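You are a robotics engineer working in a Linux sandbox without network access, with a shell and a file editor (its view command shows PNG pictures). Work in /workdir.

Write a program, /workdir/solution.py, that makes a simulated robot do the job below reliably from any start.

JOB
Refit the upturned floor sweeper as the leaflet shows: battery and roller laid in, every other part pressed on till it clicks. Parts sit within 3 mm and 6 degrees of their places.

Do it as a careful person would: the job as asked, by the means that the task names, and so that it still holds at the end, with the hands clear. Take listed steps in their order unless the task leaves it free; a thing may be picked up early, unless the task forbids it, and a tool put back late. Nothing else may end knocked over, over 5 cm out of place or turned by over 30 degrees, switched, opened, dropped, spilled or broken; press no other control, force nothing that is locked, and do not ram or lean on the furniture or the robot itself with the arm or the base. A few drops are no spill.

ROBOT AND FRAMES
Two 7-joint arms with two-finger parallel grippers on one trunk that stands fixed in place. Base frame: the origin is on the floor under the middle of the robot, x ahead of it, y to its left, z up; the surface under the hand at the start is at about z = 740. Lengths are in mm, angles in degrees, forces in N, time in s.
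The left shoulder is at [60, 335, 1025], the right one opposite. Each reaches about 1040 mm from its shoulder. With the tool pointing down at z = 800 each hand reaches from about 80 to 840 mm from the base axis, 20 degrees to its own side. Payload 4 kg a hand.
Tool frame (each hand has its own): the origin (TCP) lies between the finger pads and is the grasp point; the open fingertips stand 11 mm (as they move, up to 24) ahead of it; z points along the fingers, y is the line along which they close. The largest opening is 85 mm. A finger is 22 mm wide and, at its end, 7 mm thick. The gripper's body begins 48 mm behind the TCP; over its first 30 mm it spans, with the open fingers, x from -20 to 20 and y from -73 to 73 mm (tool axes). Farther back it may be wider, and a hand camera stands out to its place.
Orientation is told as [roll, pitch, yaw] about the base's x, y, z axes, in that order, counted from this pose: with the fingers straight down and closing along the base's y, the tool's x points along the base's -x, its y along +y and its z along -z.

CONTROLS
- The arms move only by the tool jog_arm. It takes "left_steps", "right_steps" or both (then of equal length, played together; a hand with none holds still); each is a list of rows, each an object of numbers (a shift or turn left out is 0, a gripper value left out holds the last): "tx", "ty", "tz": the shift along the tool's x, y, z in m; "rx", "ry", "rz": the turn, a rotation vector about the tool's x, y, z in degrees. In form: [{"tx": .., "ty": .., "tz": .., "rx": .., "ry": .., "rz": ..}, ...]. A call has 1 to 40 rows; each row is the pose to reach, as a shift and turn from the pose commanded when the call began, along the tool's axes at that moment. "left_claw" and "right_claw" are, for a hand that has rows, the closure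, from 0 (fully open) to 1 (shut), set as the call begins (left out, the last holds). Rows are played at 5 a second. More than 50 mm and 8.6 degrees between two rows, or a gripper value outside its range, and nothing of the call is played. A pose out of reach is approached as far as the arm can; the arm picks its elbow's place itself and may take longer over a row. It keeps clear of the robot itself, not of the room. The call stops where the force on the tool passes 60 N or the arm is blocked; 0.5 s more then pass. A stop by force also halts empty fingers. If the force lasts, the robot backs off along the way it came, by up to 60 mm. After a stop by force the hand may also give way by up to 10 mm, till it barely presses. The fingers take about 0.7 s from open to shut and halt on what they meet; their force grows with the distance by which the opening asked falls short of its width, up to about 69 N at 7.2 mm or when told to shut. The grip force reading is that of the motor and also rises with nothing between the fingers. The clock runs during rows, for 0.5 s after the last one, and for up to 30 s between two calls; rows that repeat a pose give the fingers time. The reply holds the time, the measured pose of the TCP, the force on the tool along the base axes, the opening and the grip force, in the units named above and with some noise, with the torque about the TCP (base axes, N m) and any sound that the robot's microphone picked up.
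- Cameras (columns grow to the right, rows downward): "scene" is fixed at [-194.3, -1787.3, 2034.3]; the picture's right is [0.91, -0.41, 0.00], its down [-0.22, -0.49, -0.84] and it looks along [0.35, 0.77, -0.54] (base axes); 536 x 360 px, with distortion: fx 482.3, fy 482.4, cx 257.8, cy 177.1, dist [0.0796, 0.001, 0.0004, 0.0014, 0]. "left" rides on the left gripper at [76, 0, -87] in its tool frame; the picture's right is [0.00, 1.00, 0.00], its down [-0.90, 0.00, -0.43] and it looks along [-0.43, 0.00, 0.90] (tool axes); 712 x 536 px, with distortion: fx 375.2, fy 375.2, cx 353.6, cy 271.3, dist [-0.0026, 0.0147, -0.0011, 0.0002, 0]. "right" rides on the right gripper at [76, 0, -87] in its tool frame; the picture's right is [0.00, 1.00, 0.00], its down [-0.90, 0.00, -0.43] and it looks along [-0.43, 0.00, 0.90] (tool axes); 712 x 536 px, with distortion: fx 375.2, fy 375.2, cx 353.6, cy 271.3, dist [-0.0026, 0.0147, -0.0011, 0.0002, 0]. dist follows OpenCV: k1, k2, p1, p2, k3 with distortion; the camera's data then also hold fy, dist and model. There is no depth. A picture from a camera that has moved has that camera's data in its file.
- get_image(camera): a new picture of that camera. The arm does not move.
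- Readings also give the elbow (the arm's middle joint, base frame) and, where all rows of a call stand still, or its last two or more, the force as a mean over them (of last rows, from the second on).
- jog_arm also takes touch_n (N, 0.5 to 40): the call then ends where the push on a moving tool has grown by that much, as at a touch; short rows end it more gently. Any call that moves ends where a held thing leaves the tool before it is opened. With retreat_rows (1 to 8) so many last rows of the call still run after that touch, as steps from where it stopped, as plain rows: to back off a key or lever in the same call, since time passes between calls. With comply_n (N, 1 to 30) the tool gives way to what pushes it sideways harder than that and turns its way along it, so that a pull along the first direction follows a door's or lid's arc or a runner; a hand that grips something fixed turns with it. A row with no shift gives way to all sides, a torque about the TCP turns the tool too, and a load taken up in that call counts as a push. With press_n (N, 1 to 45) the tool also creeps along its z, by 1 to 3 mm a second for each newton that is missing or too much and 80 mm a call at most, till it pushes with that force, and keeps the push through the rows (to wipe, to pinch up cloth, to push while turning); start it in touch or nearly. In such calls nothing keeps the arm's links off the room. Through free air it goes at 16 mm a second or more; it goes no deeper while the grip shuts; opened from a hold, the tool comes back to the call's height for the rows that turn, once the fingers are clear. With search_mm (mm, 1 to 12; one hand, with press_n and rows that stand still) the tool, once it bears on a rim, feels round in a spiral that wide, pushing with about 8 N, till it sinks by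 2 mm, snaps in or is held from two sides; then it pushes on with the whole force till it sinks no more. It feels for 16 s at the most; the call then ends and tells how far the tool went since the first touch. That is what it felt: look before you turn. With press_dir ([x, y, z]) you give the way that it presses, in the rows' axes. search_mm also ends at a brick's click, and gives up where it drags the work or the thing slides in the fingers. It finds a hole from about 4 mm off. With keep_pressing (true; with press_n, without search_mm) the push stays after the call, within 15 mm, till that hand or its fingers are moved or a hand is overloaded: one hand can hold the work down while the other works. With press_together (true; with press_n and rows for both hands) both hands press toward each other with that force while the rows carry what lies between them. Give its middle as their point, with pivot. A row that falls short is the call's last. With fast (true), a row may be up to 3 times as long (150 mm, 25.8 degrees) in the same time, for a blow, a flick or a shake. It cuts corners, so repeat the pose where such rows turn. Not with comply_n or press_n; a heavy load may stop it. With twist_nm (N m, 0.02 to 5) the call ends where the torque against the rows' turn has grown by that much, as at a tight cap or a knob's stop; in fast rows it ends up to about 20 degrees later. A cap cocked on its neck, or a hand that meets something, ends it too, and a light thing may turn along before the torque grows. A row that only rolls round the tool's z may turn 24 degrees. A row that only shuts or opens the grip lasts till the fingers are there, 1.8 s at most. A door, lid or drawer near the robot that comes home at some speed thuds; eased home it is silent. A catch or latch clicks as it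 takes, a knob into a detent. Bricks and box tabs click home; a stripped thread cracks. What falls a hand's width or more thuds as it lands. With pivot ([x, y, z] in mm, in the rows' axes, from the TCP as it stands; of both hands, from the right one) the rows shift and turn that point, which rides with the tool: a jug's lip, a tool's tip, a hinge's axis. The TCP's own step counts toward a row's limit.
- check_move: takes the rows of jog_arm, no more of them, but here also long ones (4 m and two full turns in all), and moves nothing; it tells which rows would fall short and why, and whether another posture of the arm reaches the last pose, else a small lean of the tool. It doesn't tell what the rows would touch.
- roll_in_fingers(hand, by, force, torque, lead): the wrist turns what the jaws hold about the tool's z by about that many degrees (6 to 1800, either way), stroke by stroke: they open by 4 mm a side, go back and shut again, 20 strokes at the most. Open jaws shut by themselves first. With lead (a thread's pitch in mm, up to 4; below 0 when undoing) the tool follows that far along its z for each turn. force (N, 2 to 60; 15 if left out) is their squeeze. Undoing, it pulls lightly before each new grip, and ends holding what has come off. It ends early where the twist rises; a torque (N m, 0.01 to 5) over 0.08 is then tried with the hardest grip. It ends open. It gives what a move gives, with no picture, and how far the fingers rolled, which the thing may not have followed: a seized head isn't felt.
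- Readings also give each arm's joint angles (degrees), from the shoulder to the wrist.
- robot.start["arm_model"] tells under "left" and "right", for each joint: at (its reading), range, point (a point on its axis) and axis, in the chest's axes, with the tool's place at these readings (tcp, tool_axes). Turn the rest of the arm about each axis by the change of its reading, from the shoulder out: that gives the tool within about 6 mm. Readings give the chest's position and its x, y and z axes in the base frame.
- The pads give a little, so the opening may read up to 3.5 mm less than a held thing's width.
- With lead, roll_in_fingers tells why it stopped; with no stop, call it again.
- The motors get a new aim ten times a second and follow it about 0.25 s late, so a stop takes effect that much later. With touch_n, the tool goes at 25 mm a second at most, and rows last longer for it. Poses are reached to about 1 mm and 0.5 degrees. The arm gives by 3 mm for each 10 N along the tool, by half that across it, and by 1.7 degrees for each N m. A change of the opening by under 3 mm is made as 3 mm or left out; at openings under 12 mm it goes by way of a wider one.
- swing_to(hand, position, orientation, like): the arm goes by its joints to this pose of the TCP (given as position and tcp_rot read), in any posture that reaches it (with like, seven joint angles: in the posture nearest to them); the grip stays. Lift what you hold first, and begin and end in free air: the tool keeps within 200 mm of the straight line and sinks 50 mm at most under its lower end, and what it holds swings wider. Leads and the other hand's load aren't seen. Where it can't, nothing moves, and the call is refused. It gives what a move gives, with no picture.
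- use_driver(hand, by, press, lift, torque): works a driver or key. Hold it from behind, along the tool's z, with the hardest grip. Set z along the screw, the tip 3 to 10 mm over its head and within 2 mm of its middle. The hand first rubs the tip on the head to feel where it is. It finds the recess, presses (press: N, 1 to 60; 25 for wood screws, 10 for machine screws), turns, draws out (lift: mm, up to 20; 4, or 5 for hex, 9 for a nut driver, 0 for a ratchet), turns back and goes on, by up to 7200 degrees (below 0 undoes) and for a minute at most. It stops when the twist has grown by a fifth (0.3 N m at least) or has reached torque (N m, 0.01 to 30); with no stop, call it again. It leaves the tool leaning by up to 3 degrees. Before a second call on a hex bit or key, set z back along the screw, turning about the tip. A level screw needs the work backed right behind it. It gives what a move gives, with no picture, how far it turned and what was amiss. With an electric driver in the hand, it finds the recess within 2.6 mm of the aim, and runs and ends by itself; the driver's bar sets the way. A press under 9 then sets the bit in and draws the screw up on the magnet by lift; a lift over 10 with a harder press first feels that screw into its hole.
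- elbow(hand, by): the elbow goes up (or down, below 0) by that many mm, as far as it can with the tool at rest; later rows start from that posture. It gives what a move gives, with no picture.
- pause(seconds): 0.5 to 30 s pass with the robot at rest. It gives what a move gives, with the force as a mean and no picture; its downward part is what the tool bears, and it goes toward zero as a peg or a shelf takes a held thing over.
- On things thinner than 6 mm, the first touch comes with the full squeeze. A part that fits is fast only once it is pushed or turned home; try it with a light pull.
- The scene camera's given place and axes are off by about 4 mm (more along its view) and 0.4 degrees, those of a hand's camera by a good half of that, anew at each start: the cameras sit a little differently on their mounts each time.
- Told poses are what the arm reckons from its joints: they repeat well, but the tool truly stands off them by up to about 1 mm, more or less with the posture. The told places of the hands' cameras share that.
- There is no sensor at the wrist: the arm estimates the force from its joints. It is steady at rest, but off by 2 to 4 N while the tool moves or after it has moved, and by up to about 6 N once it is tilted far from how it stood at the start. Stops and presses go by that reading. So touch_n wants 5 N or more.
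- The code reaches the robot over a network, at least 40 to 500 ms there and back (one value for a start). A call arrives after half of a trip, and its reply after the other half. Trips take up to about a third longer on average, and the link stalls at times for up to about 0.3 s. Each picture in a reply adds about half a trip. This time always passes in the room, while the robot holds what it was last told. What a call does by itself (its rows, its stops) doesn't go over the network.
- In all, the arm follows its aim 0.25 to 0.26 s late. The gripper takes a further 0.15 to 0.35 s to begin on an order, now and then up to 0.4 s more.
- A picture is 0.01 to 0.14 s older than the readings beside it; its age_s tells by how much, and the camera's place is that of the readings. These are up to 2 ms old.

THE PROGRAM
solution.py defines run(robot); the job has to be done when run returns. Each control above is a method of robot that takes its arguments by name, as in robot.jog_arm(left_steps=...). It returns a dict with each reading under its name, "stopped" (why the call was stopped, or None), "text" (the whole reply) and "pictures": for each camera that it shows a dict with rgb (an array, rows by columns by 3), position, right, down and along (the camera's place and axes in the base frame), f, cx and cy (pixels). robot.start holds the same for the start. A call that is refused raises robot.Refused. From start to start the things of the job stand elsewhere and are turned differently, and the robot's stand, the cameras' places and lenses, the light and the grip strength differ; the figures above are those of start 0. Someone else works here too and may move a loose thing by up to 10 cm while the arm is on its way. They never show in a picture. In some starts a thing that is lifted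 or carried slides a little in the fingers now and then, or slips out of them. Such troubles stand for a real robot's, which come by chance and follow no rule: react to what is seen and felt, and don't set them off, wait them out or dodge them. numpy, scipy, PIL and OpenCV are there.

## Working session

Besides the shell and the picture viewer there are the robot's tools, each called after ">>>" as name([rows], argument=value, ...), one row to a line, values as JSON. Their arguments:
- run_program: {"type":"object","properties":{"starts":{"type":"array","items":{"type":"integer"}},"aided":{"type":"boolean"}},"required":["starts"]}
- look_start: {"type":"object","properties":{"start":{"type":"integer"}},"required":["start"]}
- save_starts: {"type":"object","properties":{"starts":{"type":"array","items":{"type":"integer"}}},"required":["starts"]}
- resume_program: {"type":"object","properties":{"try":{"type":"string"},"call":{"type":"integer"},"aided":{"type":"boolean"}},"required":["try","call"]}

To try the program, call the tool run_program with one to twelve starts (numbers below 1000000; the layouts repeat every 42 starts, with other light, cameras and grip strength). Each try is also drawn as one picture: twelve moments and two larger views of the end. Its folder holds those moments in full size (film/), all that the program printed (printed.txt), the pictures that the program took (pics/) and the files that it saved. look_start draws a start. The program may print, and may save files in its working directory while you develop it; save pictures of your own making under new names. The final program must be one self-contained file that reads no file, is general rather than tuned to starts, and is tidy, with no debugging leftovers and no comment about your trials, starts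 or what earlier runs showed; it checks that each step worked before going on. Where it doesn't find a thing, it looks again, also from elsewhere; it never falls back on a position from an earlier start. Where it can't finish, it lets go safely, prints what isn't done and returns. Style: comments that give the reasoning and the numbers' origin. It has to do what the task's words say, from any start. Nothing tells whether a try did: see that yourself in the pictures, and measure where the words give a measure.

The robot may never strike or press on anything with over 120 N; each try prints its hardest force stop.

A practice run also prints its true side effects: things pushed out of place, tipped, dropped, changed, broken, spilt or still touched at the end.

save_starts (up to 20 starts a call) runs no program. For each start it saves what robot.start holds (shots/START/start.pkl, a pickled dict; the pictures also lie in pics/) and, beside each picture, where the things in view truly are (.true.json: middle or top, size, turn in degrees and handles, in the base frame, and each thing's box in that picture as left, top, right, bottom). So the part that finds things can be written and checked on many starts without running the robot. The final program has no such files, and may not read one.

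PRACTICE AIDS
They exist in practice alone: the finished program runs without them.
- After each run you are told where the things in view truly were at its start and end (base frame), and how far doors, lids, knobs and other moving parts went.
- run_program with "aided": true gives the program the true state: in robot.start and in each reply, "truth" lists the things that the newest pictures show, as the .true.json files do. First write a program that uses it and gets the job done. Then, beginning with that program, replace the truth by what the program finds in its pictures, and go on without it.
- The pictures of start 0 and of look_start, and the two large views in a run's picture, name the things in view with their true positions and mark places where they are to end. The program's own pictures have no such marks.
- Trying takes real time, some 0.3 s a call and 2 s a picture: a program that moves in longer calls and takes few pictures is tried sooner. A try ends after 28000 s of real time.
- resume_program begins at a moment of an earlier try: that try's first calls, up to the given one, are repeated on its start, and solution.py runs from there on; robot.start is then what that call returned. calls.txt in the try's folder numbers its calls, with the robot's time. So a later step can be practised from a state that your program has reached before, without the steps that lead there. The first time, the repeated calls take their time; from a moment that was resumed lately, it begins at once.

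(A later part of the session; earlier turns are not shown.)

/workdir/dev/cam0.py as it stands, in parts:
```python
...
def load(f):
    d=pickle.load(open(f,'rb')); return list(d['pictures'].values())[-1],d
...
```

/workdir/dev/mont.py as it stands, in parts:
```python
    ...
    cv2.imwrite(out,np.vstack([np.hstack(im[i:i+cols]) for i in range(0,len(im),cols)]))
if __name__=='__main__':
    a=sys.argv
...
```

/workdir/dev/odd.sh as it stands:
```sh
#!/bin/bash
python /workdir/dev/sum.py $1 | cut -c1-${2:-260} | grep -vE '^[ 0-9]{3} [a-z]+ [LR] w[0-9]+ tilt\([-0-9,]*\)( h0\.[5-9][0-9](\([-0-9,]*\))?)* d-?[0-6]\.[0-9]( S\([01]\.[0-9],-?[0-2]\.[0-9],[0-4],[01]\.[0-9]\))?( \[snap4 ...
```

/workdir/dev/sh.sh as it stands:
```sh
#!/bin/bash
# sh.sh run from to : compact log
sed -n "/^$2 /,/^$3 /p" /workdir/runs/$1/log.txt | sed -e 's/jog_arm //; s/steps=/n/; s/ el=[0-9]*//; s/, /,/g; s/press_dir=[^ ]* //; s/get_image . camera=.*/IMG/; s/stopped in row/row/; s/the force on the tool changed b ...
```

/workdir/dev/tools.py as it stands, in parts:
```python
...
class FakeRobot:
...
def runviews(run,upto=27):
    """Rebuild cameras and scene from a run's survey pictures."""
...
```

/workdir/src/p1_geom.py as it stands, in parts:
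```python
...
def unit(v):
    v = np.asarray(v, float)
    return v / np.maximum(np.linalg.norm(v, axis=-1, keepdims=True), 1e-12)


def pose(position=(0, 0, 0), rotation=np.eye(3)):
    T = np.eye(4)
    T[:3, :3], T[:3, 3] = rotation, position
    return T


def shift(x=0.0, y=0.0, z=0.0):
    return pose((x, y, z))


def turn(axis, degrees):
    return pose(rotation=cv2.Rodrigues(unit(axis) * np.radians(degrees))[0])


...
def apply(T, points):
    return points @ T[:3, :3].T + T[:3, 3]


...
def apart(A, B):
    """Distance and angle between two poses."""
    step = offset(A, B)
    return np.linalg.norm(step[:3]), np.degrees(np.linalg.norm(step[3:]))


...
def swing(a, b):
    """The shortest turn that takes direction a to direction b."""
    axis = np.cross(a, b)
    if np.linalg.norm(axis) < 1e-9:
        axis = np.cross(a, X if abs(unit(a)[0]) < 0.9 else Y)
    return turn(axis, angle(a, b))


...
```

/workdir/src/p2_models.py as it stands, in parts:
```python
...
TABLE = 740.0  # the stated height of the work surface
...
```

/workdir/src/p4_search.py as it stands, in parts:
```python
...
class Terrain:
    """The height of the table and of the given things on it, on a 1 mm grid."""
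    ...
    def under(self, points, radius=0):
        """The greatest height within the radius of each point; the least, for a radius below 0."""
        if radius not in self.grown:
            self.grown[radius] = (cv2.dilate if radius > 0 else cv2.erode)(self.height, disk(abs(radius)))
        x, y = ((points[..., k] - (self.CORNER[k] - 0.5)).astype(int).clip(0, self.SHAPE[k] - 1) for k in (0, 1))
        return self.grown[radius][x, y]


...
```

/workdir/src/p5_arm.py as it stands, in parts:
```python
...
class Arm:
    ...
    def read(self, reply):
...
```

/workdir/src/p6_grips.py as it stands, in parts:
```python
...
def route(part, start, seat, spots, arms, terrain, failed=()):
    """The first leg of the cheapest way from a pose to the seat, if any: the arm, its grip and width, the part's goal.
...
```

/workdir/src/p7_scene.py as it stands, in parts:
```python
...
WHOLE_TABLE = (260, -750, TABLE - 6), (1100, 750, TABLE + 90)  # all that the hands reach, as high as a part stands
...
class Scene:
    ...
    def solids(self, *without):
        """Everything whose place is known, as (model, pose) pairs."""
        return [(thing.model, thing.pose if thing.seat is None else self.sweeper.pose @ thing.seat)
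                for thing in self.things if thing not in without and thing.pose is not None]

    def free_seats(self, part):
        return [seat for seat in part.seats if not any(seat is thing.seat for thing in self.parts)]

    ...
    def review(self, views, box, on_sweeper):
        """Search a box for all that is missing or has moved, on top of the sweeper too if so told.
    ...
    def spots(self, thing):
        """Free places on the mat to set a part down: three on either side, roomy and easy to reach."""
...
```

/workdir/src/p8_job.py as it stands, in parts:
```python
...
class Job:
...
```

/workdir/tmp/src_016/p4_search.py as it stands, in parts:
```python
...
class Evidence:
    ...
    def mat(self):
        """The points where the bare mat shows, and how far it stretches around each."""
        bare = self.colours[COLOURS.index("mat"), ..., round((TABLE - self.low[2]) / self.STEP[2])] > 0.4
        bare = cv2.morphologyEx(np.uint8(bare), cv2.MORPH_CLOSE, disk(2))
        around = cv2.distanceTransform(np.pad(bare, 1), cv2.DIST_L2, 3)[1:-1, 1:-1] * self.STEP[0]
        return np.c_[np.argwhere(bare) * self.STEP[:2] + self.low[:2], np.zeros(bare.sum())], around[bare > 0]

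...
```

>>> run_program(starts=[145,146,147,148,149,150,151,152,153,154,155,156], aided=true)

```text
start 145: the program ran to its end; ended at 697 s after 302 calls; force stops 0; side effects: none; picture: runs/032_start145/film.png
truly, at the start (base frame, mm): floor sweeper middle [540.0, -40.0, 775.0], turned -95.0 degrees; battery pack middle [623.0, 208.0, 776.0], turned -89.0 degrees; brush roller middle [519.0, 330.0, 775.0], turned -137.0 degrees; battery cover middle [629.0, -284.0, 761.0], turned -87.0 degrees; roller guard middle [416.0, -416.0, 759.0], turned -74.0 degrees; drive unit middle [408.0, 210.0, 779.0], turned -88.0 degrees; side brush middle [531.0, 207.0, 759.0], turned -89.0 degrees; drive unit middle [633.0, -411.0, 779.0], turned -40.0 degrees; side brush middle [538.0, -289.0, 759.0], turned -87.0 degrees; ball castor middle [619.0, 305.0, 763.0], turned -89.0 degrees; roller board middle [520.0, 242.0, 749.0], turned -89.0 degrees; guard board middle [529.0, -330.0, 749.0], turned -87.0 degrees
truly, at the end (base frame, mm): floor sweeper middle [542.0, -40.0, 775.0], turned -95.0 degrees; brush roller middle [528.0, -38.0, 802.0], turned -95.0 degrees; battery cover middle [602.0, -45.0, 814.0], turned -95.0 degrees; roller guard middle [528.0, -39.0, 812.0], turned 85.0 degrees; drive unit middle [552.0, 73.0, 806.0], turned 85.0 degrees; side brush middle [648.0, 41.0, 812.0], turned -96.0 degrees; drive unit middle [532.0, -152.0, 806.0], turned 85.0 degrees; side brush middle [632.0, -138.0, 812.0], turned -94.0 degrees; ball castor middle [662.0, -50.0, 815.0], turned -106.0 degrees; guard board middle [529.0, -330.0, 749.0], turned -87.0 degrees; roller board middle [520.0, 242.0, 749.0], turned -89.0 degrees
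truly, parts that move: pizza box right front ear turns from 90 (shut) to 0 (open) degrees: -0 at the start, -0 to -0 on the way, -0 at the end

start 146: the program ran to its end; ended at 605 s after 286 calls; force stops 0; side effects: none; picture: runs/032_start146/film.png
truly, at the start (base frame, mm): floor sweeper middle [542.0, 12.0, 775.0], turned -89.0 degrees; battery pack middle [624.0, 276.0, 776.0], turned -92.0 degrees; brush roller middle [450.0, 518.0, 757.0], turned 178.0 degrees; battery cover middle [736.0, -240.0, 749.0], turned 173.0 degrees; roller guard middle [502.0, -331.0, 759.0], turned -2.0 degrees; drive unit middle [391.0, 314.0, 779.0], turned -149.0 degrees; side brush middle [531.0, 279.0, 759.0], turned -92.0 degrees; drive unit middle [441.0, -226.0, 788.0], turned -2.0 degrees; side brush middle [556.0, -231.0, 759.0], turned -92.0 degrees; ball castor middle [683.0, 366.0, 755.0], turned 21.0 degrees; roller board middle [522.0, 314.0, 749.0], turned -92.0 degrees; guard board middle [544.0, -270.0, 749.0], turned -92.0 degrees; sweeper leaflet middle [835.0, 116.0, 873.0], turned -86.0 degrees
truly, at the end (base frame, mm): floor sweeper middle [543.0, 12.0, 775.0], turned -89.0 degrees; brush roller middle [528.0, 12.0, 802.0], turned -89.0 degrees; battery cover middle [603.0, 13.0, 814.0], turned -89.0 degrees; roller guard middle [529.0, 12.0, 812.0], turned 91.0 degrees; drive unit middle [541.0, 125.0, 806.0], turned 90.0 degrees; side brush middle [640.0, 104.0, 812.0], turned -89.0 degrees; drive unit middle [544.0, -100.0, 806.0], turned -90.0 degrees; side brush middle [642.0, -76.0, 812.0], turned -89.0 degrees; ball castor middle [664.0, 14.0, 815.0], turned -48.0 degrees; roller board middle [522.0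, 314.0, 749.0], turned -92.0 degrees; guard board middle [544.0, -270.0, 749.0], turned -92.0 degrees

start 147: the program ran to its end; ended at 754 s after 338 calls; force stops 0; side effects: none; picture: runs/032_start147/film.png
truly, at the start (base frame, mm): floor sweeper middle [585.0, -40.0, 775.0], turned -84.0 degrees; battery pack middle [677.0, 216.0, 776.0], turned -88.0 degrees; brush roller middle [525.0, 307.0, 775.0], turned 2.0 degrees; battery cover middle [744.0, -278.0, 749.0], turned 90.0 degrees; roller guard middle [536.0, -391.0, 759.0], turned 2.0 degrees; drive unit middle [439.0, 190.0, 779.0], turned -118.0 degrees; side brush middle [585.0, 212.0, 759.0], turned -88.0 degrees; drive unit middle [438.0, -304.0, 779.0], turned 122.0 degrees; side brush middle [582.0, -287.0, 759.0], turned -88.0 degrees; ball castor middle [744.0, 413.0, 757.0], turned -7.0 degrees; roller board middle [573.0, 247.0, 749.0], turned -88.0 degrees; guard board middle [573.0, -327.0, 749.0], turned -88.0 degrees
truly, at the end (base frame, mm): floor sweeper middle [585.0, -40.0, 775.0], turned -84.0 degrees; brush roller middle [571.0, -41.0, 802.0], turned -84.0 degrees; battery cover middle [644.0, -33.0, 814.0], turned 96.0 degrees; roller guard middle [571.0, -41.0, 812.0], turned 96.0 degrees; drive unit middle [573.0, 73.0, 806.0], turned -84.0 degrees; side brush middle [673.0, 60.0, 812.0], turned -84.0 degrees; drive unit middle [597.0, -152.0, 806.0], turned 96.0 degrees; side brush middle [693.0, -118.0, 812.0], turned -84.0 degrees; ball castor middle [705.0, -27.0, 815.0], turned -53.0 degrees; guard board middle [573.0, -327.0, 749.0], turned -88.0 degrees; roller board middle [573.0, 247.0, 749.0], turned -88.0 degrees

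start 148: the program ran to its end; ended at 788 s after 321 calls; force stops 0; side effects: none; picture: runs/032_start148/film.png
truly, at the start (base frame, mm): floor sweeper middle [543.0, 111.0, 775.0], turned -90.0 degrees; battery pack middle [625.0, 390.0, 776.0], turned -85.0 degrees; brush roller middle [523.0, 466.0, 775.0], turned 1.0 degrees; battery cover middle [654.0, -133.0, 761.0], turned -90.0 degrees; roller guard middle [512.0, -234.0, 759.0], turned 0.0 degrees; drive unit middle [390.0, 321.0, 779.0], turned -131.0 degrees; side brush middle [533.0, 381.0, 759.0], turned -85.0 degrees; drive unit middle [415.0, -153.0, 779.0], turned 171.0 degrees; side brush middle [563.0, -133.0, 759.0], turned -90.0 degrees; ball castor middle [687.0, 514.0, 759.0], turned -118.0 degrees; roller board middle [519.0, 415.0, 749.0], turned -85.0 degrees; guard board middle [552.0, -173.0, 749.0], turned -90.0 degrees
truly, at the end (base frame, mm): floor sweeper middle [544.0, 111.0, 775.0], turned -90.0 degrees; brush roller middle [530.0, 111.0, 802.0], turned -90.0 degrees; battery cover middle [604.0, 111.0, 814.0], turned -90.0 degrees; roller guard middle [530.0, 111.0, 812.0], turned 90.0 degrees; drive unit middle [544.0, 224.0, 806.0], turned -90.0 degrees; side brush middle [643.0, 200.0, 812.0], turned -90.0 degrees; drive unit middle [543.0, -2.0, 806.0], turned -90.0 degrees; side brush middle [642.0, 20.0, 812.0], turned -90.0 degrees; ball castor middle [665.0, 110.0, 815.0], turned -125.0 degrees; roller board middle [519.0, 415.0, 749.0], turned -85.0 degrees

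start 149: the program ran to its end; ended at 728 s after 293 calls; force stops 0; side effects: none; picture: runs/032_start149/film.png
truly, at the start (base frame, mm): floor sweeper middle [509.0, 80.0, 775.0], turned -91.0 degrees; battery pack middle [617.0, 316.0, 776.0], turned -90.0 degrees; brush roller middle [532.0, 440.0, 775.0], turned -43.0 degrees; battery cover middle [628.0, -174.0, 761.0], turned -87.0 degrees; roller guard middle [541.0, -326.0, 757.0], turned -18.0 degrees; drive unit middle [401.0, 303.0, 779.0], turned -21.0 degrees; side brush middle [525.0, 316.0, 759.0], turned -90.0 degrees; drive unit middle [421.0, -184.0, 788.0], turned 3.0 degrees; side brush middle [537.0, -178.0, 759.0], turned -87.0 degrees; ball castor middle [672.0, 526.0, 757.0], turned 110.0 degrees; guard board middle [528.0, -219.0, 749.0], turned -87.0 degrees; roller board middle [514.0, 351.0, 749.0], turned -90.0 degrees; sweeper leaflet middle [809.0, 8.0, 873.0], turned -92.0 degrees
truly, at the end (base frame, mm): floor sweeper middle [509.0, 80.0, 775.0], turned -91.0 degrees; brush roller middle [495.0, 79.0, 802.0], turned -91.0 degrees; battery cover middle [569.0, 79.0, 814.0], turned -91.0 degrees; roller guard middle [495.0, 80.0, 812.0], turned 89.0 degrees; drive unit middle [511.0, 193.0, 806.0], turned -90.0 degrees; side brush middle [609.0, 168.0, 812.0], turned -90.0 degrees; drive unit middle [507.0, -33.0, 806.0], turned -91.0 degrees; side brush middle [606.0, -12.0, 812.0], turned -91.0 degrees; ball castor middle [630.0, 78.0, 815.0], turned -155.0 degrees; roller board middle [514.0, 351.0, 749.0], turned -90.0 degrees; guard board middle [528.0, -219.0, 749.0], turned -87.0 degrees
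truly, parts that move: pizza box right front ear turns from 90 (shut) to 0 (open) degrees: -0 at the start, -0 to -0 on the way, -0 at the end

start 150: the program ran to its end; ended at 659 s after 293 calls; force stops 0; side effects: none; picture: runs/032_start150/film.png
truly, at the start (base frame, mm): floor sweeper middle [579.0, 15.0, 775.0], turned -91.0 degrees; battery pack middle [665.0, 272.0, 776.0], turned -87.0 degrees; brush roller middle [512.0, 361.0, 775.0], turned 3.0 degrees; battery cover middle [687.0, -215.0, 761.0], turned -89.0 degrees; roller guard middle [546.0, -318.0, 759.0], turned 1.0 degrees; drive unit middle [423.0, 265.0, 779.0], turned 163.0 degrees; side brush middle [573.0, 267.0, 759.0], turned -87.0 degrees; drive unit middle [480.0, -217.0, 788.0], turned 1.0 degrees; side brush middle [595.0, -216.0, 759.0], turned -89.0 degrees; ball castor middle [667.0, 480.0, 757.0], turned 137.0 degrees; roller board middle [560.0, 301.0, 749.0], turned -87.0 degrees; guard board middle [585.0, -256.0, 749.0], turned -89.0 degrees
truly, at the end (base frame, mm): floor sweeper middle [580.0, 15.0, 775.0], turned -91.0 degrees; brush roller middle [566.0, 16.0, 802.0], turned -91.0 degrees; battery cover middle [640.0, 14.0, 814.0], turned -91.0 degrees; roller guard middle [566.0, 16.0, 812.0], turned 89.0 degrees; drive unit middle [582.0, 128.0, 806.0], turned 89.0 degrees; side brush middle [680.0, 104.0, 812.0], turned -91.0 degrees; drive unit middle [578.0, -98.0, 806.0], turned -91.0 degrees; side brush middle [677.0, -76.0, 812.0], turned -91.0 degrees; ball castor middle [701.0, 14.0, 815.0], turned -151.0 degrees; roller board middle [560.0, 301.0, 749.0], turned -87.0 degrees; guard board middle [585.0, -256.0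, 749.0], turned -89.0 degrees

start 151: the program ran to its end; ended at 703 s after 299 calls; force stops 0; side effects: none; picture: runs/032_start151/film.png
truly, at the start (base frame, mm): floor sweeper middle [535.0, -30.0, 775.0], turned -90.0 degrees; battery pack middle [633.0, 225.0, 776.0], turned -90.0 degrees; brush roller middle [476.0, 375.0, 772.0], turned -90.0 degrees; battery cover middle [627.0, -272.0, 761.0], turned -89.0 degrees; roller guard middle [486.0, -376.0, 759.0], turned 1.0 degrees; drive unit middle [397.0, 177.0, 779.0], turned -148.0 degrees; side brush middle [541.0, 225.0, 759.0], turned -90.0 degrees; drive unit middle [432.0, -293.0, 779.0], turned 104.0 degrees; side brush middle [535.0, -273.0, 759.0], turned -89.0 degrees; ball castor middle [597.0, 433.0, 757.0], turned 127.0 degrees; guard board middle [525.0, -313.0, 749.0], turned -89.0 degrees; roller board middle [530.0, 260.0, 749.0], turned -90.0 degrees
truly, at the end (base frame, mm): floor sweeper middle [538.0, -30.0, 775.0], turned -91.0 degrees; brush roller middle [524.0, -31.0, 802.0], turned -91.0 degrees; battery cover middle [598.0, -31.0, 814.0], turned -90.0 degrees; roller guard middle [524.0, -30.0, 812.0], turned 89.0 degrees; drive unit middle [540.0, 83.0, 806.0], turned 89.0 degrees; side brush middle [638.0, 59.0, 812.0], turned -91.0 degrees; drive unit middle [537.0, -143.0, 806.0], turned -91.0 degrees; side brush middle [636.0, -121.0, 812.0], turned -91.0 degrees; ball castor middle [659.0, -32.0, 815.0], turned -163.0 degrees; guard board middle [525.0, -314.0, 749.0], turned -89.0 degrees; roller board middle [530.0, 260.0, 749.0], turned -90.0 degrees

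start 152: the program ran to its end; ended at 726 s after 304 calls; force stops 0; side effects: none; picture: runs/032_start152/film.png
truly, at the start (base frame, mm): floor sweeper middle [552.0, 48.0, 775.0], turned -92.0 degrees; battery pack middle [621.0, 338.0, 776.0], turned -87.0 degrees; brush roller middle [450.0, 469.0, 774.0], turned -118.0 degrees; battery cover middle [625.0, -188.0, 761.0], turned -90.0 degrees; roller guard middle [483.0, -291.0, 759.0], turned 0.0 degrees; drive unit middle [394.0, 296.0, 779.0], turned -120.0 degrees; side brush middle [529.0, 333.0, 759.0], turned -87.0 degrees; drive unit middle [396.0, -194.0, 779.0], turned -141.0 degrees; side brush middle [533.0, -188.0, 759.0], turned -90.0 degrees; ball castor middle [613.0, 435.0, 763.0], turned -87.0 degrees; guard board middle [523.0, -229.0, 749.0], turned -90.0 degrees; sweeper leaflet middle [847.0, -18.0, 873.0], turned -89.0 degrees; roller board middle [516.0, 367.0, 749.0], turned -87.0 degrees
truly, at the end (base frame, mm): floor sweeper middle [553.0, 48.0, 775.0], turned -92.0 degrees; brush roller middle [540.0, 49.0, 802.0], turned -92.0 degrees; battery cover middle [613.0, 46.0, 814.0], turned -92.0 degrees; roller guard middle [539.0, 49.0, 812.0], turned 88.0 degrees; drive unit middle [557.0, 161.0, 806.0], turned 88.0 degrees; side brush middle [655.0, 135.0, 812.0], turned -92.0 degrees; drive unit middle [549.0, -65.0, 806.0], turned -92.0 degrees; side brush middle [648.0, -45.0, 812.0], turned -92.0 degrees; ball castor middle [674.0, 44.0, 815.0], turned -109.0 degrees; roller board middle [516.0, 367.0, 749.0], turned -87.0 degrees; guard board middle [523.0, -229.0, 749.0], turned -90.0 degrees

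start 153: the program ran to its end; ended at 890 s after 268 calls; force stops 0; side effects: none; picture: runs/032_start153/film.png
truly, at the start (base frame, mm): floor sweeper middle [546.0, -17.0, 775.0], turned -88.0 degrees; battery pack middle [613.0, 233.0, 776.0], turned -88.0 degrees; brush roller middle [544.0, 377.0, 772.0], turned -84.0 degrees; battery cover middle [631.0, -278.0, 761.0], turned -87.0 degrees; roller guard middle [494.0, -386.0, 759.0], turned 3.0 degrees; drive unit middle [375.0, 378.0, 774.0], turned 92.0 degrees; side brush middle [520.0, 229.0, 759.0], turned -88.0 degrees; drive unit middle [424.0, -288.0, 788.0], turned 3.0 degrees; side brush middle [539.0, -282.0, 759.0], turned -87.0 degrees; ball castor middle [606.0, 330.0, 763.0], turned -88.0 degrees; roller board middle [508.0, 264.0, 749.0], turned -88.0 degrees; guard board middle [531.0, -322.0, 749.0], turned -87.0 degrees; sweeper leaflet middle [846.0, -49.0, 873.0], turned -88.0 degrees
truly, at the end (base frame, mm): floor sweeper middle [546.0, -17.0, 775.0], turned -88.0 degrees; brush roller middle [533.0, -18.0, 802.0], turned -88.0 degrees; battery cover middle [606.0, -15.0, 814.0], turned -88.0 degrees; roller guard middle [532.0, -17.0, 812.0], turned 92.0 degrees; drive unit middle [375.0, 378.0, 774.0], turned 92.0 degrees; side brush middle [520.0, 229.0, 759.0], turned -88.0 degrees; drive unit middle [448.0, -168.0, 761.0], turned 100.0 degrees; side brush middle [539.0, -282.0, 759.0], turned -87.0 degrees; guard board middle [531.0, -323.0, 749.0], turned -87.0 degrees; roller board middle [508.0, 264.0, 749.0], turned -88.0 degrees
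Not done: the drive unit would not go into its place. Still to be fitted: drive unit, drive unit, ball castor, side brush, side brush.

start 154: the program ran to its end; ended at 768 s after 300 calls; force stops 0; side effects: none; picture: runs/032_start154/film.png
truly, at the start (base frame, mm): floor sweeper middle [569.0, -26.0, 775.0], turned -88.0 degrees; battery pack middle [631.0, 223.0, 776.0], turned -90.0 degrees; brush roller middle [400.0, 365.0, 773.0], turned -74.0 degrees; battery cover middle [635.0, -287.0, 761.0], turned -88.0 degrees; roller guard middle [497.0, -393.0, 759.0], turned 2.0 degrees; drive unit middle [390.0, 204.0, 779.0], turned -113.0 degrees; side brush middle [538.0, 223.0, 759.0], turned -90.0 degrees; drive unit middle [410.0, -275.0, 779.0], turned -128.0 degrees; side brush middle [544.0, -290.0, 759.0], turned -88.0 degrees; ball castor middle [550.0, 431.0, 757.0], turned -76.0 degrees; guard board middle [535.0, -330.0, 749.0], turned -88.0 degrees; roller board middle [528.0, 258.0, 749.0], turned -90.0 degrees
truly, at the end (base frame, mm): floor sweeper middle [575.0, -28.0, 775.0], turned -89.0 degrees; brush roller middle [561.0, -28.0, 802.0], turned -89.0 degrees; battery cover middle [635.0, -27.0, 814.0], turned -89.0 degrees; roller guard middle [561.0, -28.0, 812.0], turned 91.0 degrees; drive unit middle [572.0, 85.0, 806.0], turned -89.0 degrees; side brush middle [672.0, 64.0, 812.0], turned -89.0 degrees; drive unit middle [577.0, -141.0, 806.0], turned 91.0 degrees; side brush middle [675.0, -116.0, 812.0], turned -89.0 degrees; ball castor middle [696.0, -25.0, 815.0], turned 80.0 degrees; guard board middle [535.0, -330.0, 749.0], turned -88.0 degrees; roller board middle [528.0, 258.0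, 749.0], turned -90.0 degrees

start 155: the program ran to its end; ended at 704 s after 316 calls; force stops 0; side effects: none; picture: runs/032_start155/film.png
truly, at the start (base frame, mm): floor sweeper middle [664.0, -29.0, 775.0], turned 94.0 degrees; battery pack middle [733.0, 225.0, 776.0], turned -90.0 degrees; brush roller middle [868.0, 348.0, 757.0], turned -88.0 degrees; battery cover middle [727.0, -290.0, 761.0], turned -96.0 degrees; roller guard middle [575.0, -377.0, 759.0], turned -6.0 degrees; drive unit middle [625.0, 336.0, 779.0], turned 73.0 degrees; side brush middle [641.0, 225.0, 759.0], turned -90.0 degrees; drive unit middle [525.0, -286.0, 779.0], turned 163.0 degrees; side brush middle [636.0, -281.0, 759.0], turned -96.0 degrees; ball castor middle [730.0, 322.0, 763.0], turned -90.0 degrees; guard board middle [621.0, -319.0, 749.0], turned -96.0 degrees
truly, at the end (base frame, mm): floor sweeper middle [665.0, -29.0, 775.0], turned 94.0 degrees; brush roller middle [678.0, -28.0, 802.0], turned 94.0 degrees; battery cover middle [605.0, -34.0, 814.0], turned -86.0 degrees; roller guard middle [678.0, -28.0, 812.0], turned 94.0 degrees; drive unit middle [657.0, 83.0, 806.0], turned 94.0 degrees; side brush middle [576.0, 45.0, 812.0], turned -147.0 degrees; drive unit middle [672.0, -142.0, 806.0], turned -86.0 degrees; side brush middle [588.0, -116.0, 812.0], turned -26.0 degrees; ball castor middle [544.0, -38.0, 815.0], turned -115.0 degrees; guard board middle [621.0, -319.0, 749.0], turned -96.0 degrees
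truly, parts that move: pizza box right front ear turns from 90 (shut) to 0 (open) degrees: -0 at the start, -0 to -0 on the way, -0 at the end

start 156: the program ran to its end; ended at 700 s after 300 calls; force stops 0; side effects: none; picture: runs/032_start156/film.png
truly, at the start (base frame, mm): floor sweeper middle [573.0, 18.0, 775.0], turned -89.0 degrees; battery pack middle [683.0, 262.0, 776.0], turned -101.0 degrees; brush roller middle [555.0, 554.0, 757.0], turned -5.0 degrees; battery cover middle [682.0, -230.0, 761.0], turned -90.0 degrees; roller guard middle [633.0, -385.0, 755.0], turned -22.0 degrees; drive unit middle [465.0, 257.0, 779.0], turned -101.0 degrees; side brush middle [592.0, 279.0, 759.0], turned -101.0 degrees; drive unit middle [486.0, -319.0, 779.0], turned 45.0 degrees; side brush middle [591.0, -230.0, 759.0], turned -90.0 degrees; ball castor middle [698.0, 358.0, 763.0], turned -101.0 degrees; roller board middle [588.0, 316.0, 749.0], turned -101.0 degrees; guard board middle [580.0, -270.0, 749.0], turned -90.0 degrees
truly, at the end (base frame, mm): floor sweeper middle [574.0, 18.0, 775.0], turned -90.0 degrees; brush roller middle [560.0, 18.0, 802.0], turned -90.0 degrees; battery cover middle [634.0, 19.0, 814.0], turned -90.0 degrees; roller guard middle [560.0, 18.0, 812.0], turned 91.0 degrees; drive unit middle [573.0, 131.0, 806.0], turned -89.0 degrees; side brush middle [672.0, 109.0, 812.0], turned -90.0 degrees; drive unit middle [575.0, -95.0, 806.0], turned -90.0 degrees; side brush middle [673.0, -71.0, 812.0], turned -90.0 degrees; ball castor middle [695.0, 19.0, 815.0], turned -131.0 degrees; roller board middle [588.0, 316.0, 749.0], turned -101.0 degrees; guard board middle [580.0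, -270.0, 749.0], turned -90.0 degrees
```

```bash
cd /workdir && dev/odd.sh 032 170 | head -70
```

```text
== 032_start145 
 46 battecov R w11 tilt(0,0) h0.73 d2.7 S(0.5,3.1,2,0.2) [snap45] S(0.3,0.0,0,0.0)
122 driveuni L w61 tilt(-1,-30) d14.5
== 032_start146 
198 ballcas L w34 tilt(-6,18) h0.66 h0.62 d1.8 S(1.1,1.6,5,0.0) [snap45] S(0.3,-0.0,0,0.0)
== 032_start147 
 26 batte L w30 tilt(0,-1) !33:the fingers did not close on the battery as planned f(battery 0.82 )
230 ballcas L w34 tilt(1,-30) h0.73 h0.73 d1.0 S(0.9,1.0,4,0.0) !258:the fingertips did not meet the ball castor f(ball castor 0.81 ) S(0.1,1.6,2,0.0) [snap45] S(0.0,-0.0
== 032_start148 
 f(None 0.78 ) f(None 0.77 ) f(None 0.71 ) f(roller guard 0.86 ) f(roller 0.78 ) f(side brush 0.81 ) f(side brush 0.80 ) f(battery 0.81 ) f(drive unit 0.76 ) f(drive unit
 46 battecov R w11 tilt(1,-0) STOP( the held thing left the tool; the commanded ) !53:the battery cover slipped out of the fingers f(battery cover 0.73 ) S(5.3,4.4,5,0.1)
139 driveuni R w61 tilt(0,-30) STOP( the held thing left the tool; the commanded ) !145:the drive unit slipped out of the fingers f(drive unit 0.77 )
194 driveuni R w61 tilt(-1,30) d7.3
== 032_start149 
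== 032_start150 
== 032_start151 
 46 battecov R w11 tilt(0,0) h0.72 d2.5 S(0.5,3.2,3,0.4) [snap45] S(0.3,0.0,0,0.1)
212 ballcas L w34 tilt(-0,-15) !215:the ball castor lies otherwise than planned
== 032_start152 
179 driveuni L w20 tilt(0,-60) h0.69 d30.7 h0.70 d1.0 S(1.2,1.0,2,0.0) [snap45] S(0.8,0.0,0,0.2)
== 032_start153 Not done: the drive unit would not go into its place. Still to be fitted: drive unit, drive unit, ball castor, side brush, side brush.
 96 rollegua R w57 tilt(-1,0) !99:the roller guard lies otherwise than planned
125 driveuni R w20 tilt(0,0) STOP( the held thing left the tool; the commanded ) !131:the drive unit slipped out of the fingers f(drive unit 0.69 ) !140:no grip leads the
== 032_start154 
134 driveuni R w20 tilt(0,-60) h0.72 d1.2 S(1.2,1.5,5,0.1) [snap45] S(0.8,0.0,0,0.0)
== 032_start155 
 f(None 0.80 ) f(None 0.85 ) f(None 0.77 ) f(roller guard 0.88 ) f(roller 0.72 ) f(side brush 0.81 ) f(side brush 0.80 ) f(battery 0.79 ) f(drive unit 0.80 ) f(drive unit
 92 rolle L w33 tilt(30,-0) h0.66 REACH d-1.2 S(0.8,0.5,1,0.1)
221 ballcas L w34 tilt(0,-5) h0.73 d14.0 h0.75 d2.2 S(0.3,1.5,3,0.0) [snap45] S(0.4,-0.0,0,0.0)
== 032_start156 
```

View /workdir/runs/032_start153/film.png

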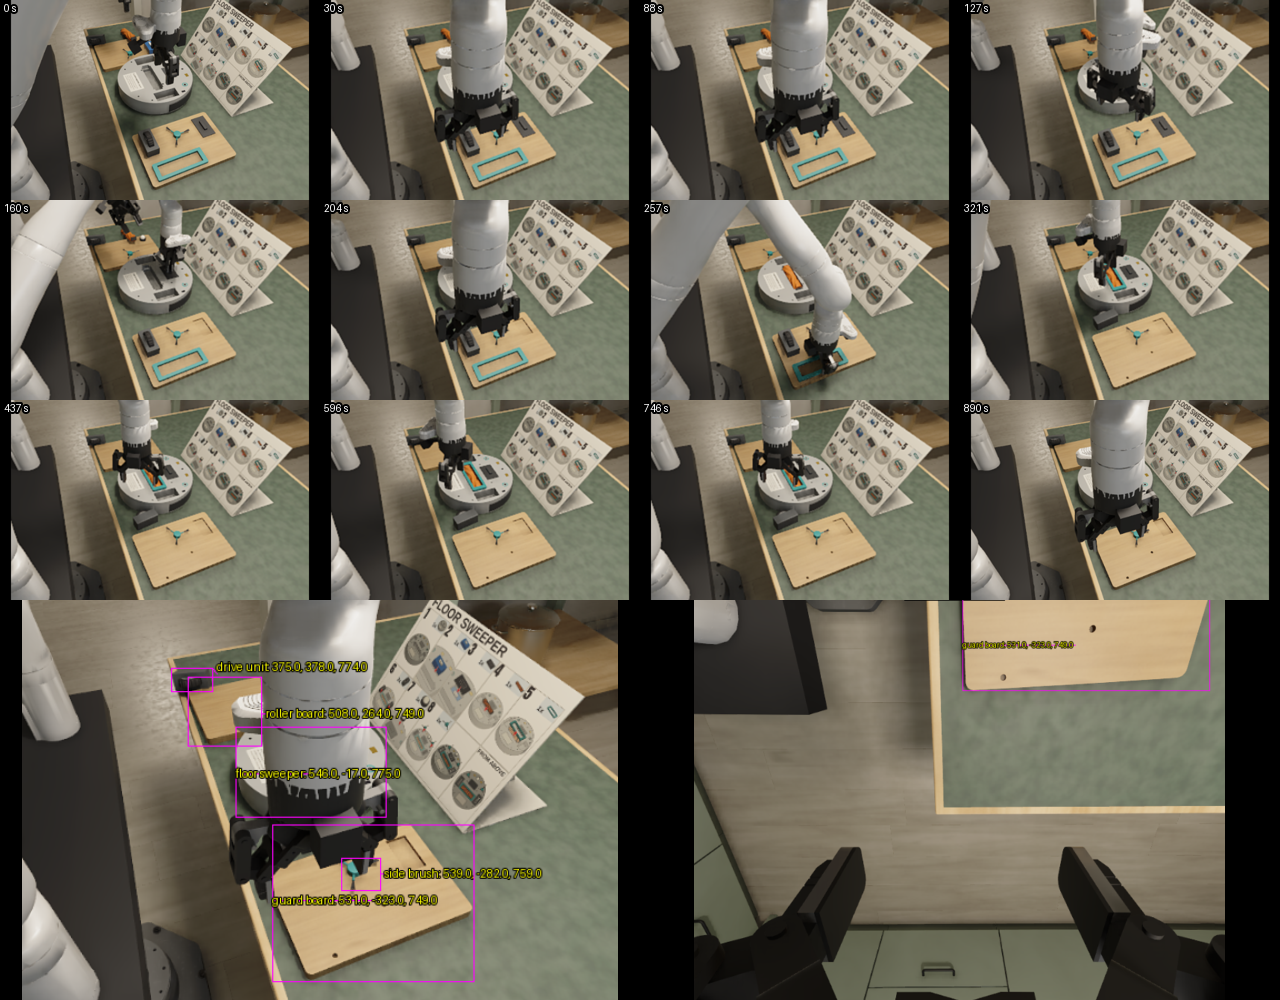

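```bash
cd /workdir && dev/sh.sh 032_start153 125 150 190; cat dev/log.py; cat dev/tools.py | head -80
```

```text
125 IMG
# sweeper 0.82 <[546.3,-16.1,810.2] [0.1,-0.0,-88.2]> [0.5,0.1]
# refit roller guard 0.80 <[532.3,-16.7,810.3] [0.1,-0.0,-88.3]> [0.2,0.0]
# state roller guard [0.2,0.1,0.0,0.0] True
# state drive unit [202.5,-17.8,0.4,89.0] False
# route drive unit right 20.00 <[424.0,-287.9,823.0] [0.1,0.3,-87.3]> <[549.7,-129.0,775.0] [0.0,0.0,-88.2]>
126 r n12 p=[423.9,-287.6,873.4] r=[0.0,0.3,-87.6] F=[1.0,0.0,-0.5] w=84.8 j=[-11,24,-22,116,12,43,74]
127 IMG
# refit drive unit 0.76 <[424.7,-287.3,757.3] [-0.3,1.3,-177.2]> [0.7,1.1]
128 r n5 claw=0.53 p=[422.1,-287.1,852.7] r=[1.1,0.1,-87.2] F=[-0.2,-0.3,1.8] w=40.4 j=[-9,25,-21,118,14,38,72]
129 r n7 touch_n=10 p=[423.8,-288.5,822.5] r=[1.3,0.5,-87.1] F=[-1.7,0.4,1.9] w=40.4 j=[-8,29,-19,120,17,32,70]
130 r n1 claw=1.00 p=[423.9,-288.1,822.8] r=[1.3,0.6,-87.1] F=[-1.3,0.3,3.4] w=18.0 j=[-8,29,-19,120,17,32,70]
131 r n16 p=[494.8,-198.7,885.3] r=[0.4,0.3,-138.2] F=[-1.0,0.4,0.4] w=0.0 j=[12,30,-7,99,5,51,21] STOP row 9 (right hand): the held thing left the tool; the commanded pose is now the measur
# TROUBLE the drive unit slipped out of the fingers
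132 r n1 claw=0.89 p=[494.9,-198.7,885.2] r=[0.4,0.3,-138.1] F=[-1.0,0.3,0.7] w=10.0 j=[12,30,-7,99,5,51,21]
133 r n3 p=[493.8,-199.1,920.0] r=[0.4,0.3,-138.1] F=[-0.6,-1.1,-0.3] w=10.0 j=[12,27,-7,96,4,56,21]
134 r n5 claw=0.00 p=[494.0,-198.7,940.7] r=[0.5,0.5,-138.1] F=[-0.5,0.0,0.0] w=85.2 j=[12,25,-7,95,4,60,22]
135 r n17 p=[464.8,-172.6,969.9] r=[-0.2,-0.4,-40.3] F=[0.8,-1.0,-0.3] w=85.2 j=[-1,25,-32,94,14,66,105]
136 IMG
137 r n20 p=[533.6,-185.1,969.5] r=[0.0,0.0,-159.7] F=[-0.1,-0.5,-0.2] w=85.2 j=[15,29,-3,82,2,69,2]
138 IMG
139 r n20 p=[489.1,-238.1,969.9] r=[0.0,0.1,80.1] F=[0.2,0.5,0.3] w=85.2 j=[30,22,25,95,-10,65,-102]
140 IMG
# found drive unit 0.69 <[452.7,-197.5,760.8] [-77.2,-89.8,-3.1]> 0.56 <[549.6,-128.5,775.9] [-0.8,-1.8,91.8]>
# state drive unit [108.3,-14.2,90.0,85.1] False
# TROUBLE no grip leads the drive unit to its seat
141 r n23 p=[444.1,-194.2,969.8] r=[0.4,-0.1,-120.0] F=[0.4,-0.4,1.6] w=85.2 j=[12,18,-10,100,4,62,37]
142 r n13 p=[422.8,-172.1,969.8] r=[-0.3,0.2,-40.1] F=[-0.8,0.0,0.1] w=85.2 j=[4,19,-26,101,9,63,108]
143 IMG
144 r n20 p=[490.1,-182.9,970.1] r=[0.1,-0.2,-160.0] F=[-0.5,-0.4,0.2] w=85.2 j=[19,24,1,91,0,66,2]
145 IMG
146 r n20 p=[446.2,-237.3,969.3] r=[0.1,0.1,80.2] F=[0.9,-0.4,1.5] w=85.2 j=[34,17,26,102,-8,62,-104]
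147 IMG
# found drive unit 0.70 <[452.8,-197.4,761.0] [-31.1,-90.0,-49.2]> 0.50 <[542.3,-130.7,834.1] [151.0,-3.9,92.8]>
# state drive unit [108.1,-14.0,90.0,39.1] False
# TROUBLE no grip leads the drive unit to its seat
148 r n23 p=[430.6,-193.6,969.6] r=[-0.1,-0.2,-120.2] F=[-1.6,-1.4,0.0] w=85.2 j=[17,17,-4,102,1,62,38]
149 r n13 p=[421.8,-171.6,970.2] r=[0.2,0.4,-39.7] F=[0.6,-0.7,-0.4] w=85.2 j=[7,18,-21,101,7,62,110]
150 IMG


import pickle, time as _time
_LOG = []
def _fmt(a):
    if isinstance(a, np.ndarray) and a.shape == (4, 4):
        return f"<{np.round(a[:3,3],1).tolist()} {np.round(Rotation.from_matrix(a[:3,:3]).as_euler('xyz',degrees=True),1).tolist()}>"
    if isinstance(a, (np.ndarray, tuple)): return str(np.round(np.array(a, float), 1).tolist())
    if isinstance(a, (float, np.floating)): return f"{a:.2f}"
    return str(a)
def note(*a):
    if not _LOG: return
    _LOG[0].write("# " + " ".join(map(_fmt, a)) + "\n"); _LOG[0].flush()
_REC = []
def record(kind, views=None, **k):
    if not _LOG: return
    if views is not None: k.update(views=[dict(n=v.n, told=v.told, tool=v.tool, error=v.camera.error.copy(), white=v.camera.white.copy()) for v in views])
    _REC.append((kind, _LOG[1]._n, k)); pickle.dump(_REC, open("rec.pkl", "wb"))
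class Logged:
    def __init__(self, robot):
        self._r, self.start, self.Refused, self._n = robot, robot.start, robot.Refused, 0
        _LOG[:] = [open("log.txt", "w"), self]
        pickle.dump(robot.start, open("start.pkl", "wb"))
    def __getattr__(self, name):
        def call(**k):
            r = getattr(self._r, name)(**k); self._n += 1
            side = "left" if "left_steps" in k or k.get("camera") == "left" or k.get("hand") == "left" else "right"
            line = f"{self._n} {name} {side[0]} " + " ".join(f"{a}={len(v) if a.endswith('steps') else _fmt(tuple(v)) if isinstance(v, list) else _fmt(v)}" for a, v in k.items()).replace("left_", "").replace("right_", "")
            if side + "_position" in r:
                line += f" t={r['time']} p={r[side+'_position']} r={r[side+'_tcp_rot']} F={r[side+'_contact_force']} w={r[side+'_width']} j={[round(x) for x in r[side+'_joint angles']]}"
            extra = {a: v for a, v in r.items() if a not in self.start and a not in ("truth", "taken") and "allow a turn" not in a and "mean force" not in a}
            if r.get("stopped"): line += f" STOP {r['stopped']}"
            if extra: line += f" {extra}"
            if name == "check_move": line += r["text"]
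            if name == "get_image":
                pickle.dump((side, r["pictures"][side], r.get("truth")), open(f"v{self._n}.pkl", "wb"))
            if "search_mm" in k: line += " | " + " ".join(l for l in r["text"].splitlines() if not l.startswith(("left", "right_", "time", "chest", "right joints")))
            _LOG[0].write(line + "\n"); _LOG[0].flush()
            return r
        return call
import glob,pickle,time,sys,json
for _f in sorted(glob.glob('/workdir/src/p*.py')): exec(compile(open(_f).read(),_f,'exec'))
np.set_printoptions(precision=2,suppress=True,linewidth=160)
def tool_of(d,h): return pose(d[h+'_position'],Rotation.from_euler('xyz',d[h+'_tcp_rot'],degrees=True).as_matrix())@DOWN
STARTS=(2,3,5,7,10,13,14,17,22,27,29,30)
def survey(s,keep=None):
    d=pickle.load(open(f'/workdir/runs/010_start{s}/survey.pkl','rb'))
    cams={h:Camera(p,t) for h,p,t,w,_ in d[:2]}
    V=[View(p,cams[h],w) for i,(h,p,t,w,_) in enumerate(d) if keep is None or i in keep]
    truth={(x['name'],tuple(x['centre'])):x for e in d for x in (e[4] or [])}
    return V,list(truth.values()),cams
def desc(T): return f"{T[:3,3]} rpy {Rotation.from_matrix(T[:3,:3]).as_euler('xyz',degrees=True)}"
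def overlay(model,T,v,blockers=(),size=420,gamma=.7,pad=1.1,match=True):
    c=v.pixels(apply(T,model.middle[None]))[0]; dist=np.linalg.norm(apply(T,model.middle)-v.frame[:3,3])
    r=model.radius*pad*v.focal[0]/dist+6; k=size/2/r
    A=np.array([[k,0,size/2-k*c[0]],[0,k,size/2-k*c[1]]])
    im=cv2.warpAffine((255*(v.rgb[...,::-1]/255)**gamma).astype(np.uint8),A,(size,size),flags=cv2.INTER_CUBIC)
    for o in outlines(model,T,[v],blockers):
        o.match(T,2.5); px=v.pixels(apply(T,o.points))*k+A[:,2]
        for p,s,g in zip(px,o.strength,o.gap):
            col=(0,255,0) if s>.4 and abs(g)<.7 else (0,220,255) if s>.4 and abs(g)<1.5 else (0,0,255)
            cv2.circle(im,tuple(int(x) for x in p*16),16,col,-1,cv2.LINE_AA,4)
    return im
def grid(ims,cols,out='/workdir/tmp/a.png'):
    ims=list(ims)
    while len(ims)%cols: ims.append(ims[0]*0)
    cv2.imwrite(out,np.vstack([np.hstack(ims[i:i+cols]) for i in range(0,len(ims),cols)]))
def note(*a): pass

class FakeRobot:
    pass
def runviews(run,upto=27):
    """Rebuild cameras and scene from a run's survey pictures."""
    import re,os
    s=int(run.split('start')[1])%42
    lines=open(f'/workdir/runs/{run}/log.txt').read().splitlines()
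    widths={};w={'l':85,'r':85};tools={};last={}
    for l in lines:
        m=re.match(r'(\d+) (\w+) (\w) ',l)
        if not m: continue
        k=re.search(r' p=(\[.*?\]) r=(\[.*?\]) .* w=([\d.]+)',l)
        if k: w[m[3]]=float(k[3]); last[m[3]]=pose(eval(k[1]),Rotation.from_euler('xyz',eval(k[2]),degrees=True).as_matrix())@DOWN
        if m[2]=='get_image': widths[int(m[1])]=w[m[3]]; tools[int(m[1])]=last.get(m[3])
    cams={};V={};truth={}
    st=pickle.load(open(f'/workdir/runs/{run}/start.pkl','rb')) if os.path.exists(f'/workdir/runs/{run}/start.pkl') else pickle.load(open(f'/workdir/shots/{s}/start.pkl','rb'))
    for h in('left','right'): cams[h]=Camera(st['pictures'][h],tool_of(st,h))
    for n in widths:
        side,p,tr=pickle.load(open(f'/workdir/runs/{run}/v{n}.pkl','rb'))
        V[n]=View(p,cams[side],widths[n]); truth[n]=tr
    sc=Scene(); sv=[View(st['pictures'][h],cams[h],85) for h in cams]+[v for n,v in V.items() if n<upto]
    sc.calibrate(sv)
    return V,sc,truth,sv
def record(*a,**k): pass
def recs(run): return pickle.load(open(f'/workdir/runs/{run}/rec.pkl','rb'))
def rpy(p,r): return pose(p,Rotation.from_euler('xyz',r,degrees=True).as_matrix())
def rviews(run,k):
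    """Views of a record, as they were in the run."""
    st=pickle.load(open(f'/workdir/runs/{run}/start.pkl','rb')); out=[]
    for i,d in enumerate(k['views']):
        side,p,tr=pickle.load(open(f'/workdir/runs/{run}/v{d["n"]}.pkl','rb'))
        cam=Camera(st['pictures'][side],tool_of(st,side)); cam.error=d['error']; cam.white=d['white']
        v=View(p,cam,k['width'] if i==0 else 85); v.move(d['told']@inv(v.told)); v.truth=tr; v.n=d['n']
        if i: v.hands.append((hand_solid(round(k['width'])),out[0].tool))
        out.append(v)
    return out
MODELS={p.name:p.model for p in PARTS}
TRUE={'battery':'battery pack','roller':'brush roller'}
def truth_of(v,name,T):
    c=[t for t in v.truth or [] if t['name']==TRUE.get(name,name)]
    return min(c,key=lambda t:np.linalg.norm(t['centre']-T[:3,3])) if c else None
```

```bash
cd /workdir && cat > dev/mkscenes.py <<'EOF'
exec(open('/workdir/dev/tools.py').read())
out={}
for run in sys.argv[2:]:
    V,sc,truth,sv=runviews(run)
    sc.review(sv,WHOLE_TABLE,False)
    st=pickle.load(open(f'/workdir/runs/{run}/start.pkl','rb'))
    out[run]=([t.pose for t in sc.things],sc.mat)
    print(run,[t.pose is not None for t in sc.things].count(False),'mat x',sc.mat[0][:,0].min(),flush=True)
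pickle.dump(out,open(sys.argv[1],'wb'))
EOF
export OMP_NUM_THREADS=1
(python dev/mkscenes.py tmp/sc_a.pkl 032_start153 032_start146 032_start149 032_start154 031_start133 & python dev/mkscenes.py tmp/sc_b.pkl 031_start138 031_start140 031_start143 032_start150 032_start156; wait)
```

```text
032_start153 0 mat x 260.0
031_start138 0 mat x 275.0
031_start140 0 mat x 260.0
032_start146 0 mat x 260.0
031_start143 0 mat x 290.0
032_start149 0 mat x 260.0
032_start150 0 mat x 260.0
032_start154 0 mat x 260.0
032_start156 0 mat x 260.0
031_start133 0 mat x 260.0
```

```bash
cd /workdir && cat > dev/mc.py <<'EOF'
exec(open('/workdir/dev/tools.py').read())
SC={**pickle.load(open('/workdir/tmp/sc_a.pkl','rb')),**pickle.load(open('/workdir/tmp/sc_b.pkl','rb'))}
def mkjob(run):
    r=FakeRobot(); r.start=pickle.load(open(f'/workdir/runs/{run}/start.pkl','rb')); j=Job(r)
    for t,T in zip(j.scene.things,SC[run][0]): t.pose=T
    j.scene.mat=SC[run][1]; return j
def com(m): 
    v=np.array([h.volume for h in m.hulls]); c=np.array([h.points[h.vertices].mean(0) for h in m.hulls]); return v@c/v.sum()
def stable(m,rng):
    c=m.corners-com(m); up=unit(rng.normal(size=3))
    for s in np.repeat([.15,.05,.015,.004,.001],25):
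        ups=unit(up+s*rng.normal(size=(60,3))); ups=np.vstack([up,ups]); up=ups[(-(c@ups.T).min(0)).argmin()]
    return up
def fallen(j,thing,rng,where):
    """A random resting pose near the sweeper's rim on the mat / on a board / on the sweeper."""
    m=thing.model; ter=Terrain(j.scene.solids(thing)); S=j.scene.sweeper.pose[:3,3]; pts=np.vstack([m.corners,m.patches,m.points])
    side=np.sign(thing.pose[1,3]-S[1])
    while True:
        up=stable(m,rng)
        if np.ptp(m.corners@up)<100: break
    for _ in range(3000):
        b=np.radians(side*rng.uniform(35,150)); r={'mat':rng.uniform(150,230),'board':rng.uniform(190,300),'top':rng.uniform(0,140)}[where]
        T=shift(S[0]+r*np.cos(b),S[1]+r*np.sin(b))@turn(Z,rng.uniform(0,360))@swing(up,Z)@shift(*-com(m))
        P=apply(T,pts); g={'mat':TABLE,'board':TABLE+18,'top':TABLE+70}[where]; T=shift(z=g-P[:,2].min())@T; P=apply(T,pts)
        h=ter.under(P)
        if (P[:,2]-h).min()>-0.3 and abs(h[P[:,2]<g+.6]-g).max()<0.6 and apply(T,com(m))[0]>S[0]-175: return T
def setup(run,k):
    j=mkjob(run)
    for t in j.scene.parts[:k]: t.seat=j.scene.free_seats(t.part)[0]
    return j,j.scene.parts[k]
def routed(j,thing,T):
    sc=j.scene; seat=min(sc.free_seats(thing.part),key=lambda s:apart(sc.sweeper.pose@s,T)[0])
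    return route(thing.part,T,sc.sweeper.pose@seat,sc.spots(thing),j.arms,Terrain(sc.solids(thing)))
def drawscene(j,thing,T,extra=(),half=190,k=1.0):
    thing.pose=T; ter=Terrain(j.scene.solids()); c=(apply(T,thing.model.middle)[:2]-ter.CORNER).astype(int)
    im=np.dstack([((ter.height-TABLE)*2.2+(ter.height>TABLE)*60).clip(0,255).astype(np.uint8)]*3)
    p=(j.scene.mat[0][:,:2]-ter.CORNER).astype(int); im[p[:,0],p[:,1],1]=160
    for q,col in extra:
        q=(np.atleast_2d(q)[:,:2]-ter.CORNER).astype(int); im[q[:,0],q[:,1]]=col
    im=np.pad(im,((half,half),(half,half),(0,0)))[c[0]:c[0]+2*half,c[1]:c[1]+2*half][::-1,::-1]
    return cv2.resize(im,None,fx=k,fy=k,interpolation=cv2.INTER_AREA)
if __name__=='__main__' and len(sys.argv)>2:
    rng=np.random.default_rng(int(sys.argv[1])); out=[]; t0=time.time()
    while time.time()-t0<float(sys.argv[2]):
        run=list(SC)[rng.integers(len(SC))]; k=rng.integers(9); where=['mat','mat','board','top'][rng.integers(4)]
        j,thing=setup(run,k); T=fallen(j,thing,rng,where)
        if T is None: continue
        thing.pose=T; out.append((run,k,where,T,routed(j,thing,T) is not None))
    pickle.dump(out,open(f'/workdir/tmp/mc{sys.argv[1]}.pkl','wb'))
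EOF
export OMP_NUM_THREADS=1; (python dev/mc.py 1 480 & python dev/mc.py 2 480; wait)
cat > tmp/mcsum.py <<'EOF'
import pickle,collections,numpy as np
R=sum((pickle.load(open(f'/workdir/tmp/mc{i}.pkl','rb')) for i in (1,2)),[])
N='battery cover roller guard drive drive castor brush brush'.split()
c=collections.defaultdict(list)
for run,k,w,T,ok in R: c[N[k],w].append(ok)
for n in dict.fromkeys(N): print(n,{w:f"{c[n,w].count(False)}/{len(c[n,w])}" for w in('mat','board','top')})
EOF
python tmp/mcsum.py
```

```text
battery {'mat': '2/12', 'board': '0/8', 'top': '0/6'}
cover {'mat': '5/15', 'board': '1/9', 'top': '0/4'}
roller {'mat': '2/14', 'board': '0/6', 'top': '0/7'}
guard {'mat': '1/8', 'board': '0/1', 'top': '0/6'}
drive {'mat': '14/41', 'board': '0/11', 'top': '0/10'}
castor {'mat': '6/9', 'board': '1/6', 'top': '0/4'}
brush {'mat': '6/23', 'board': '0/12', 'top': '0/9'}
```

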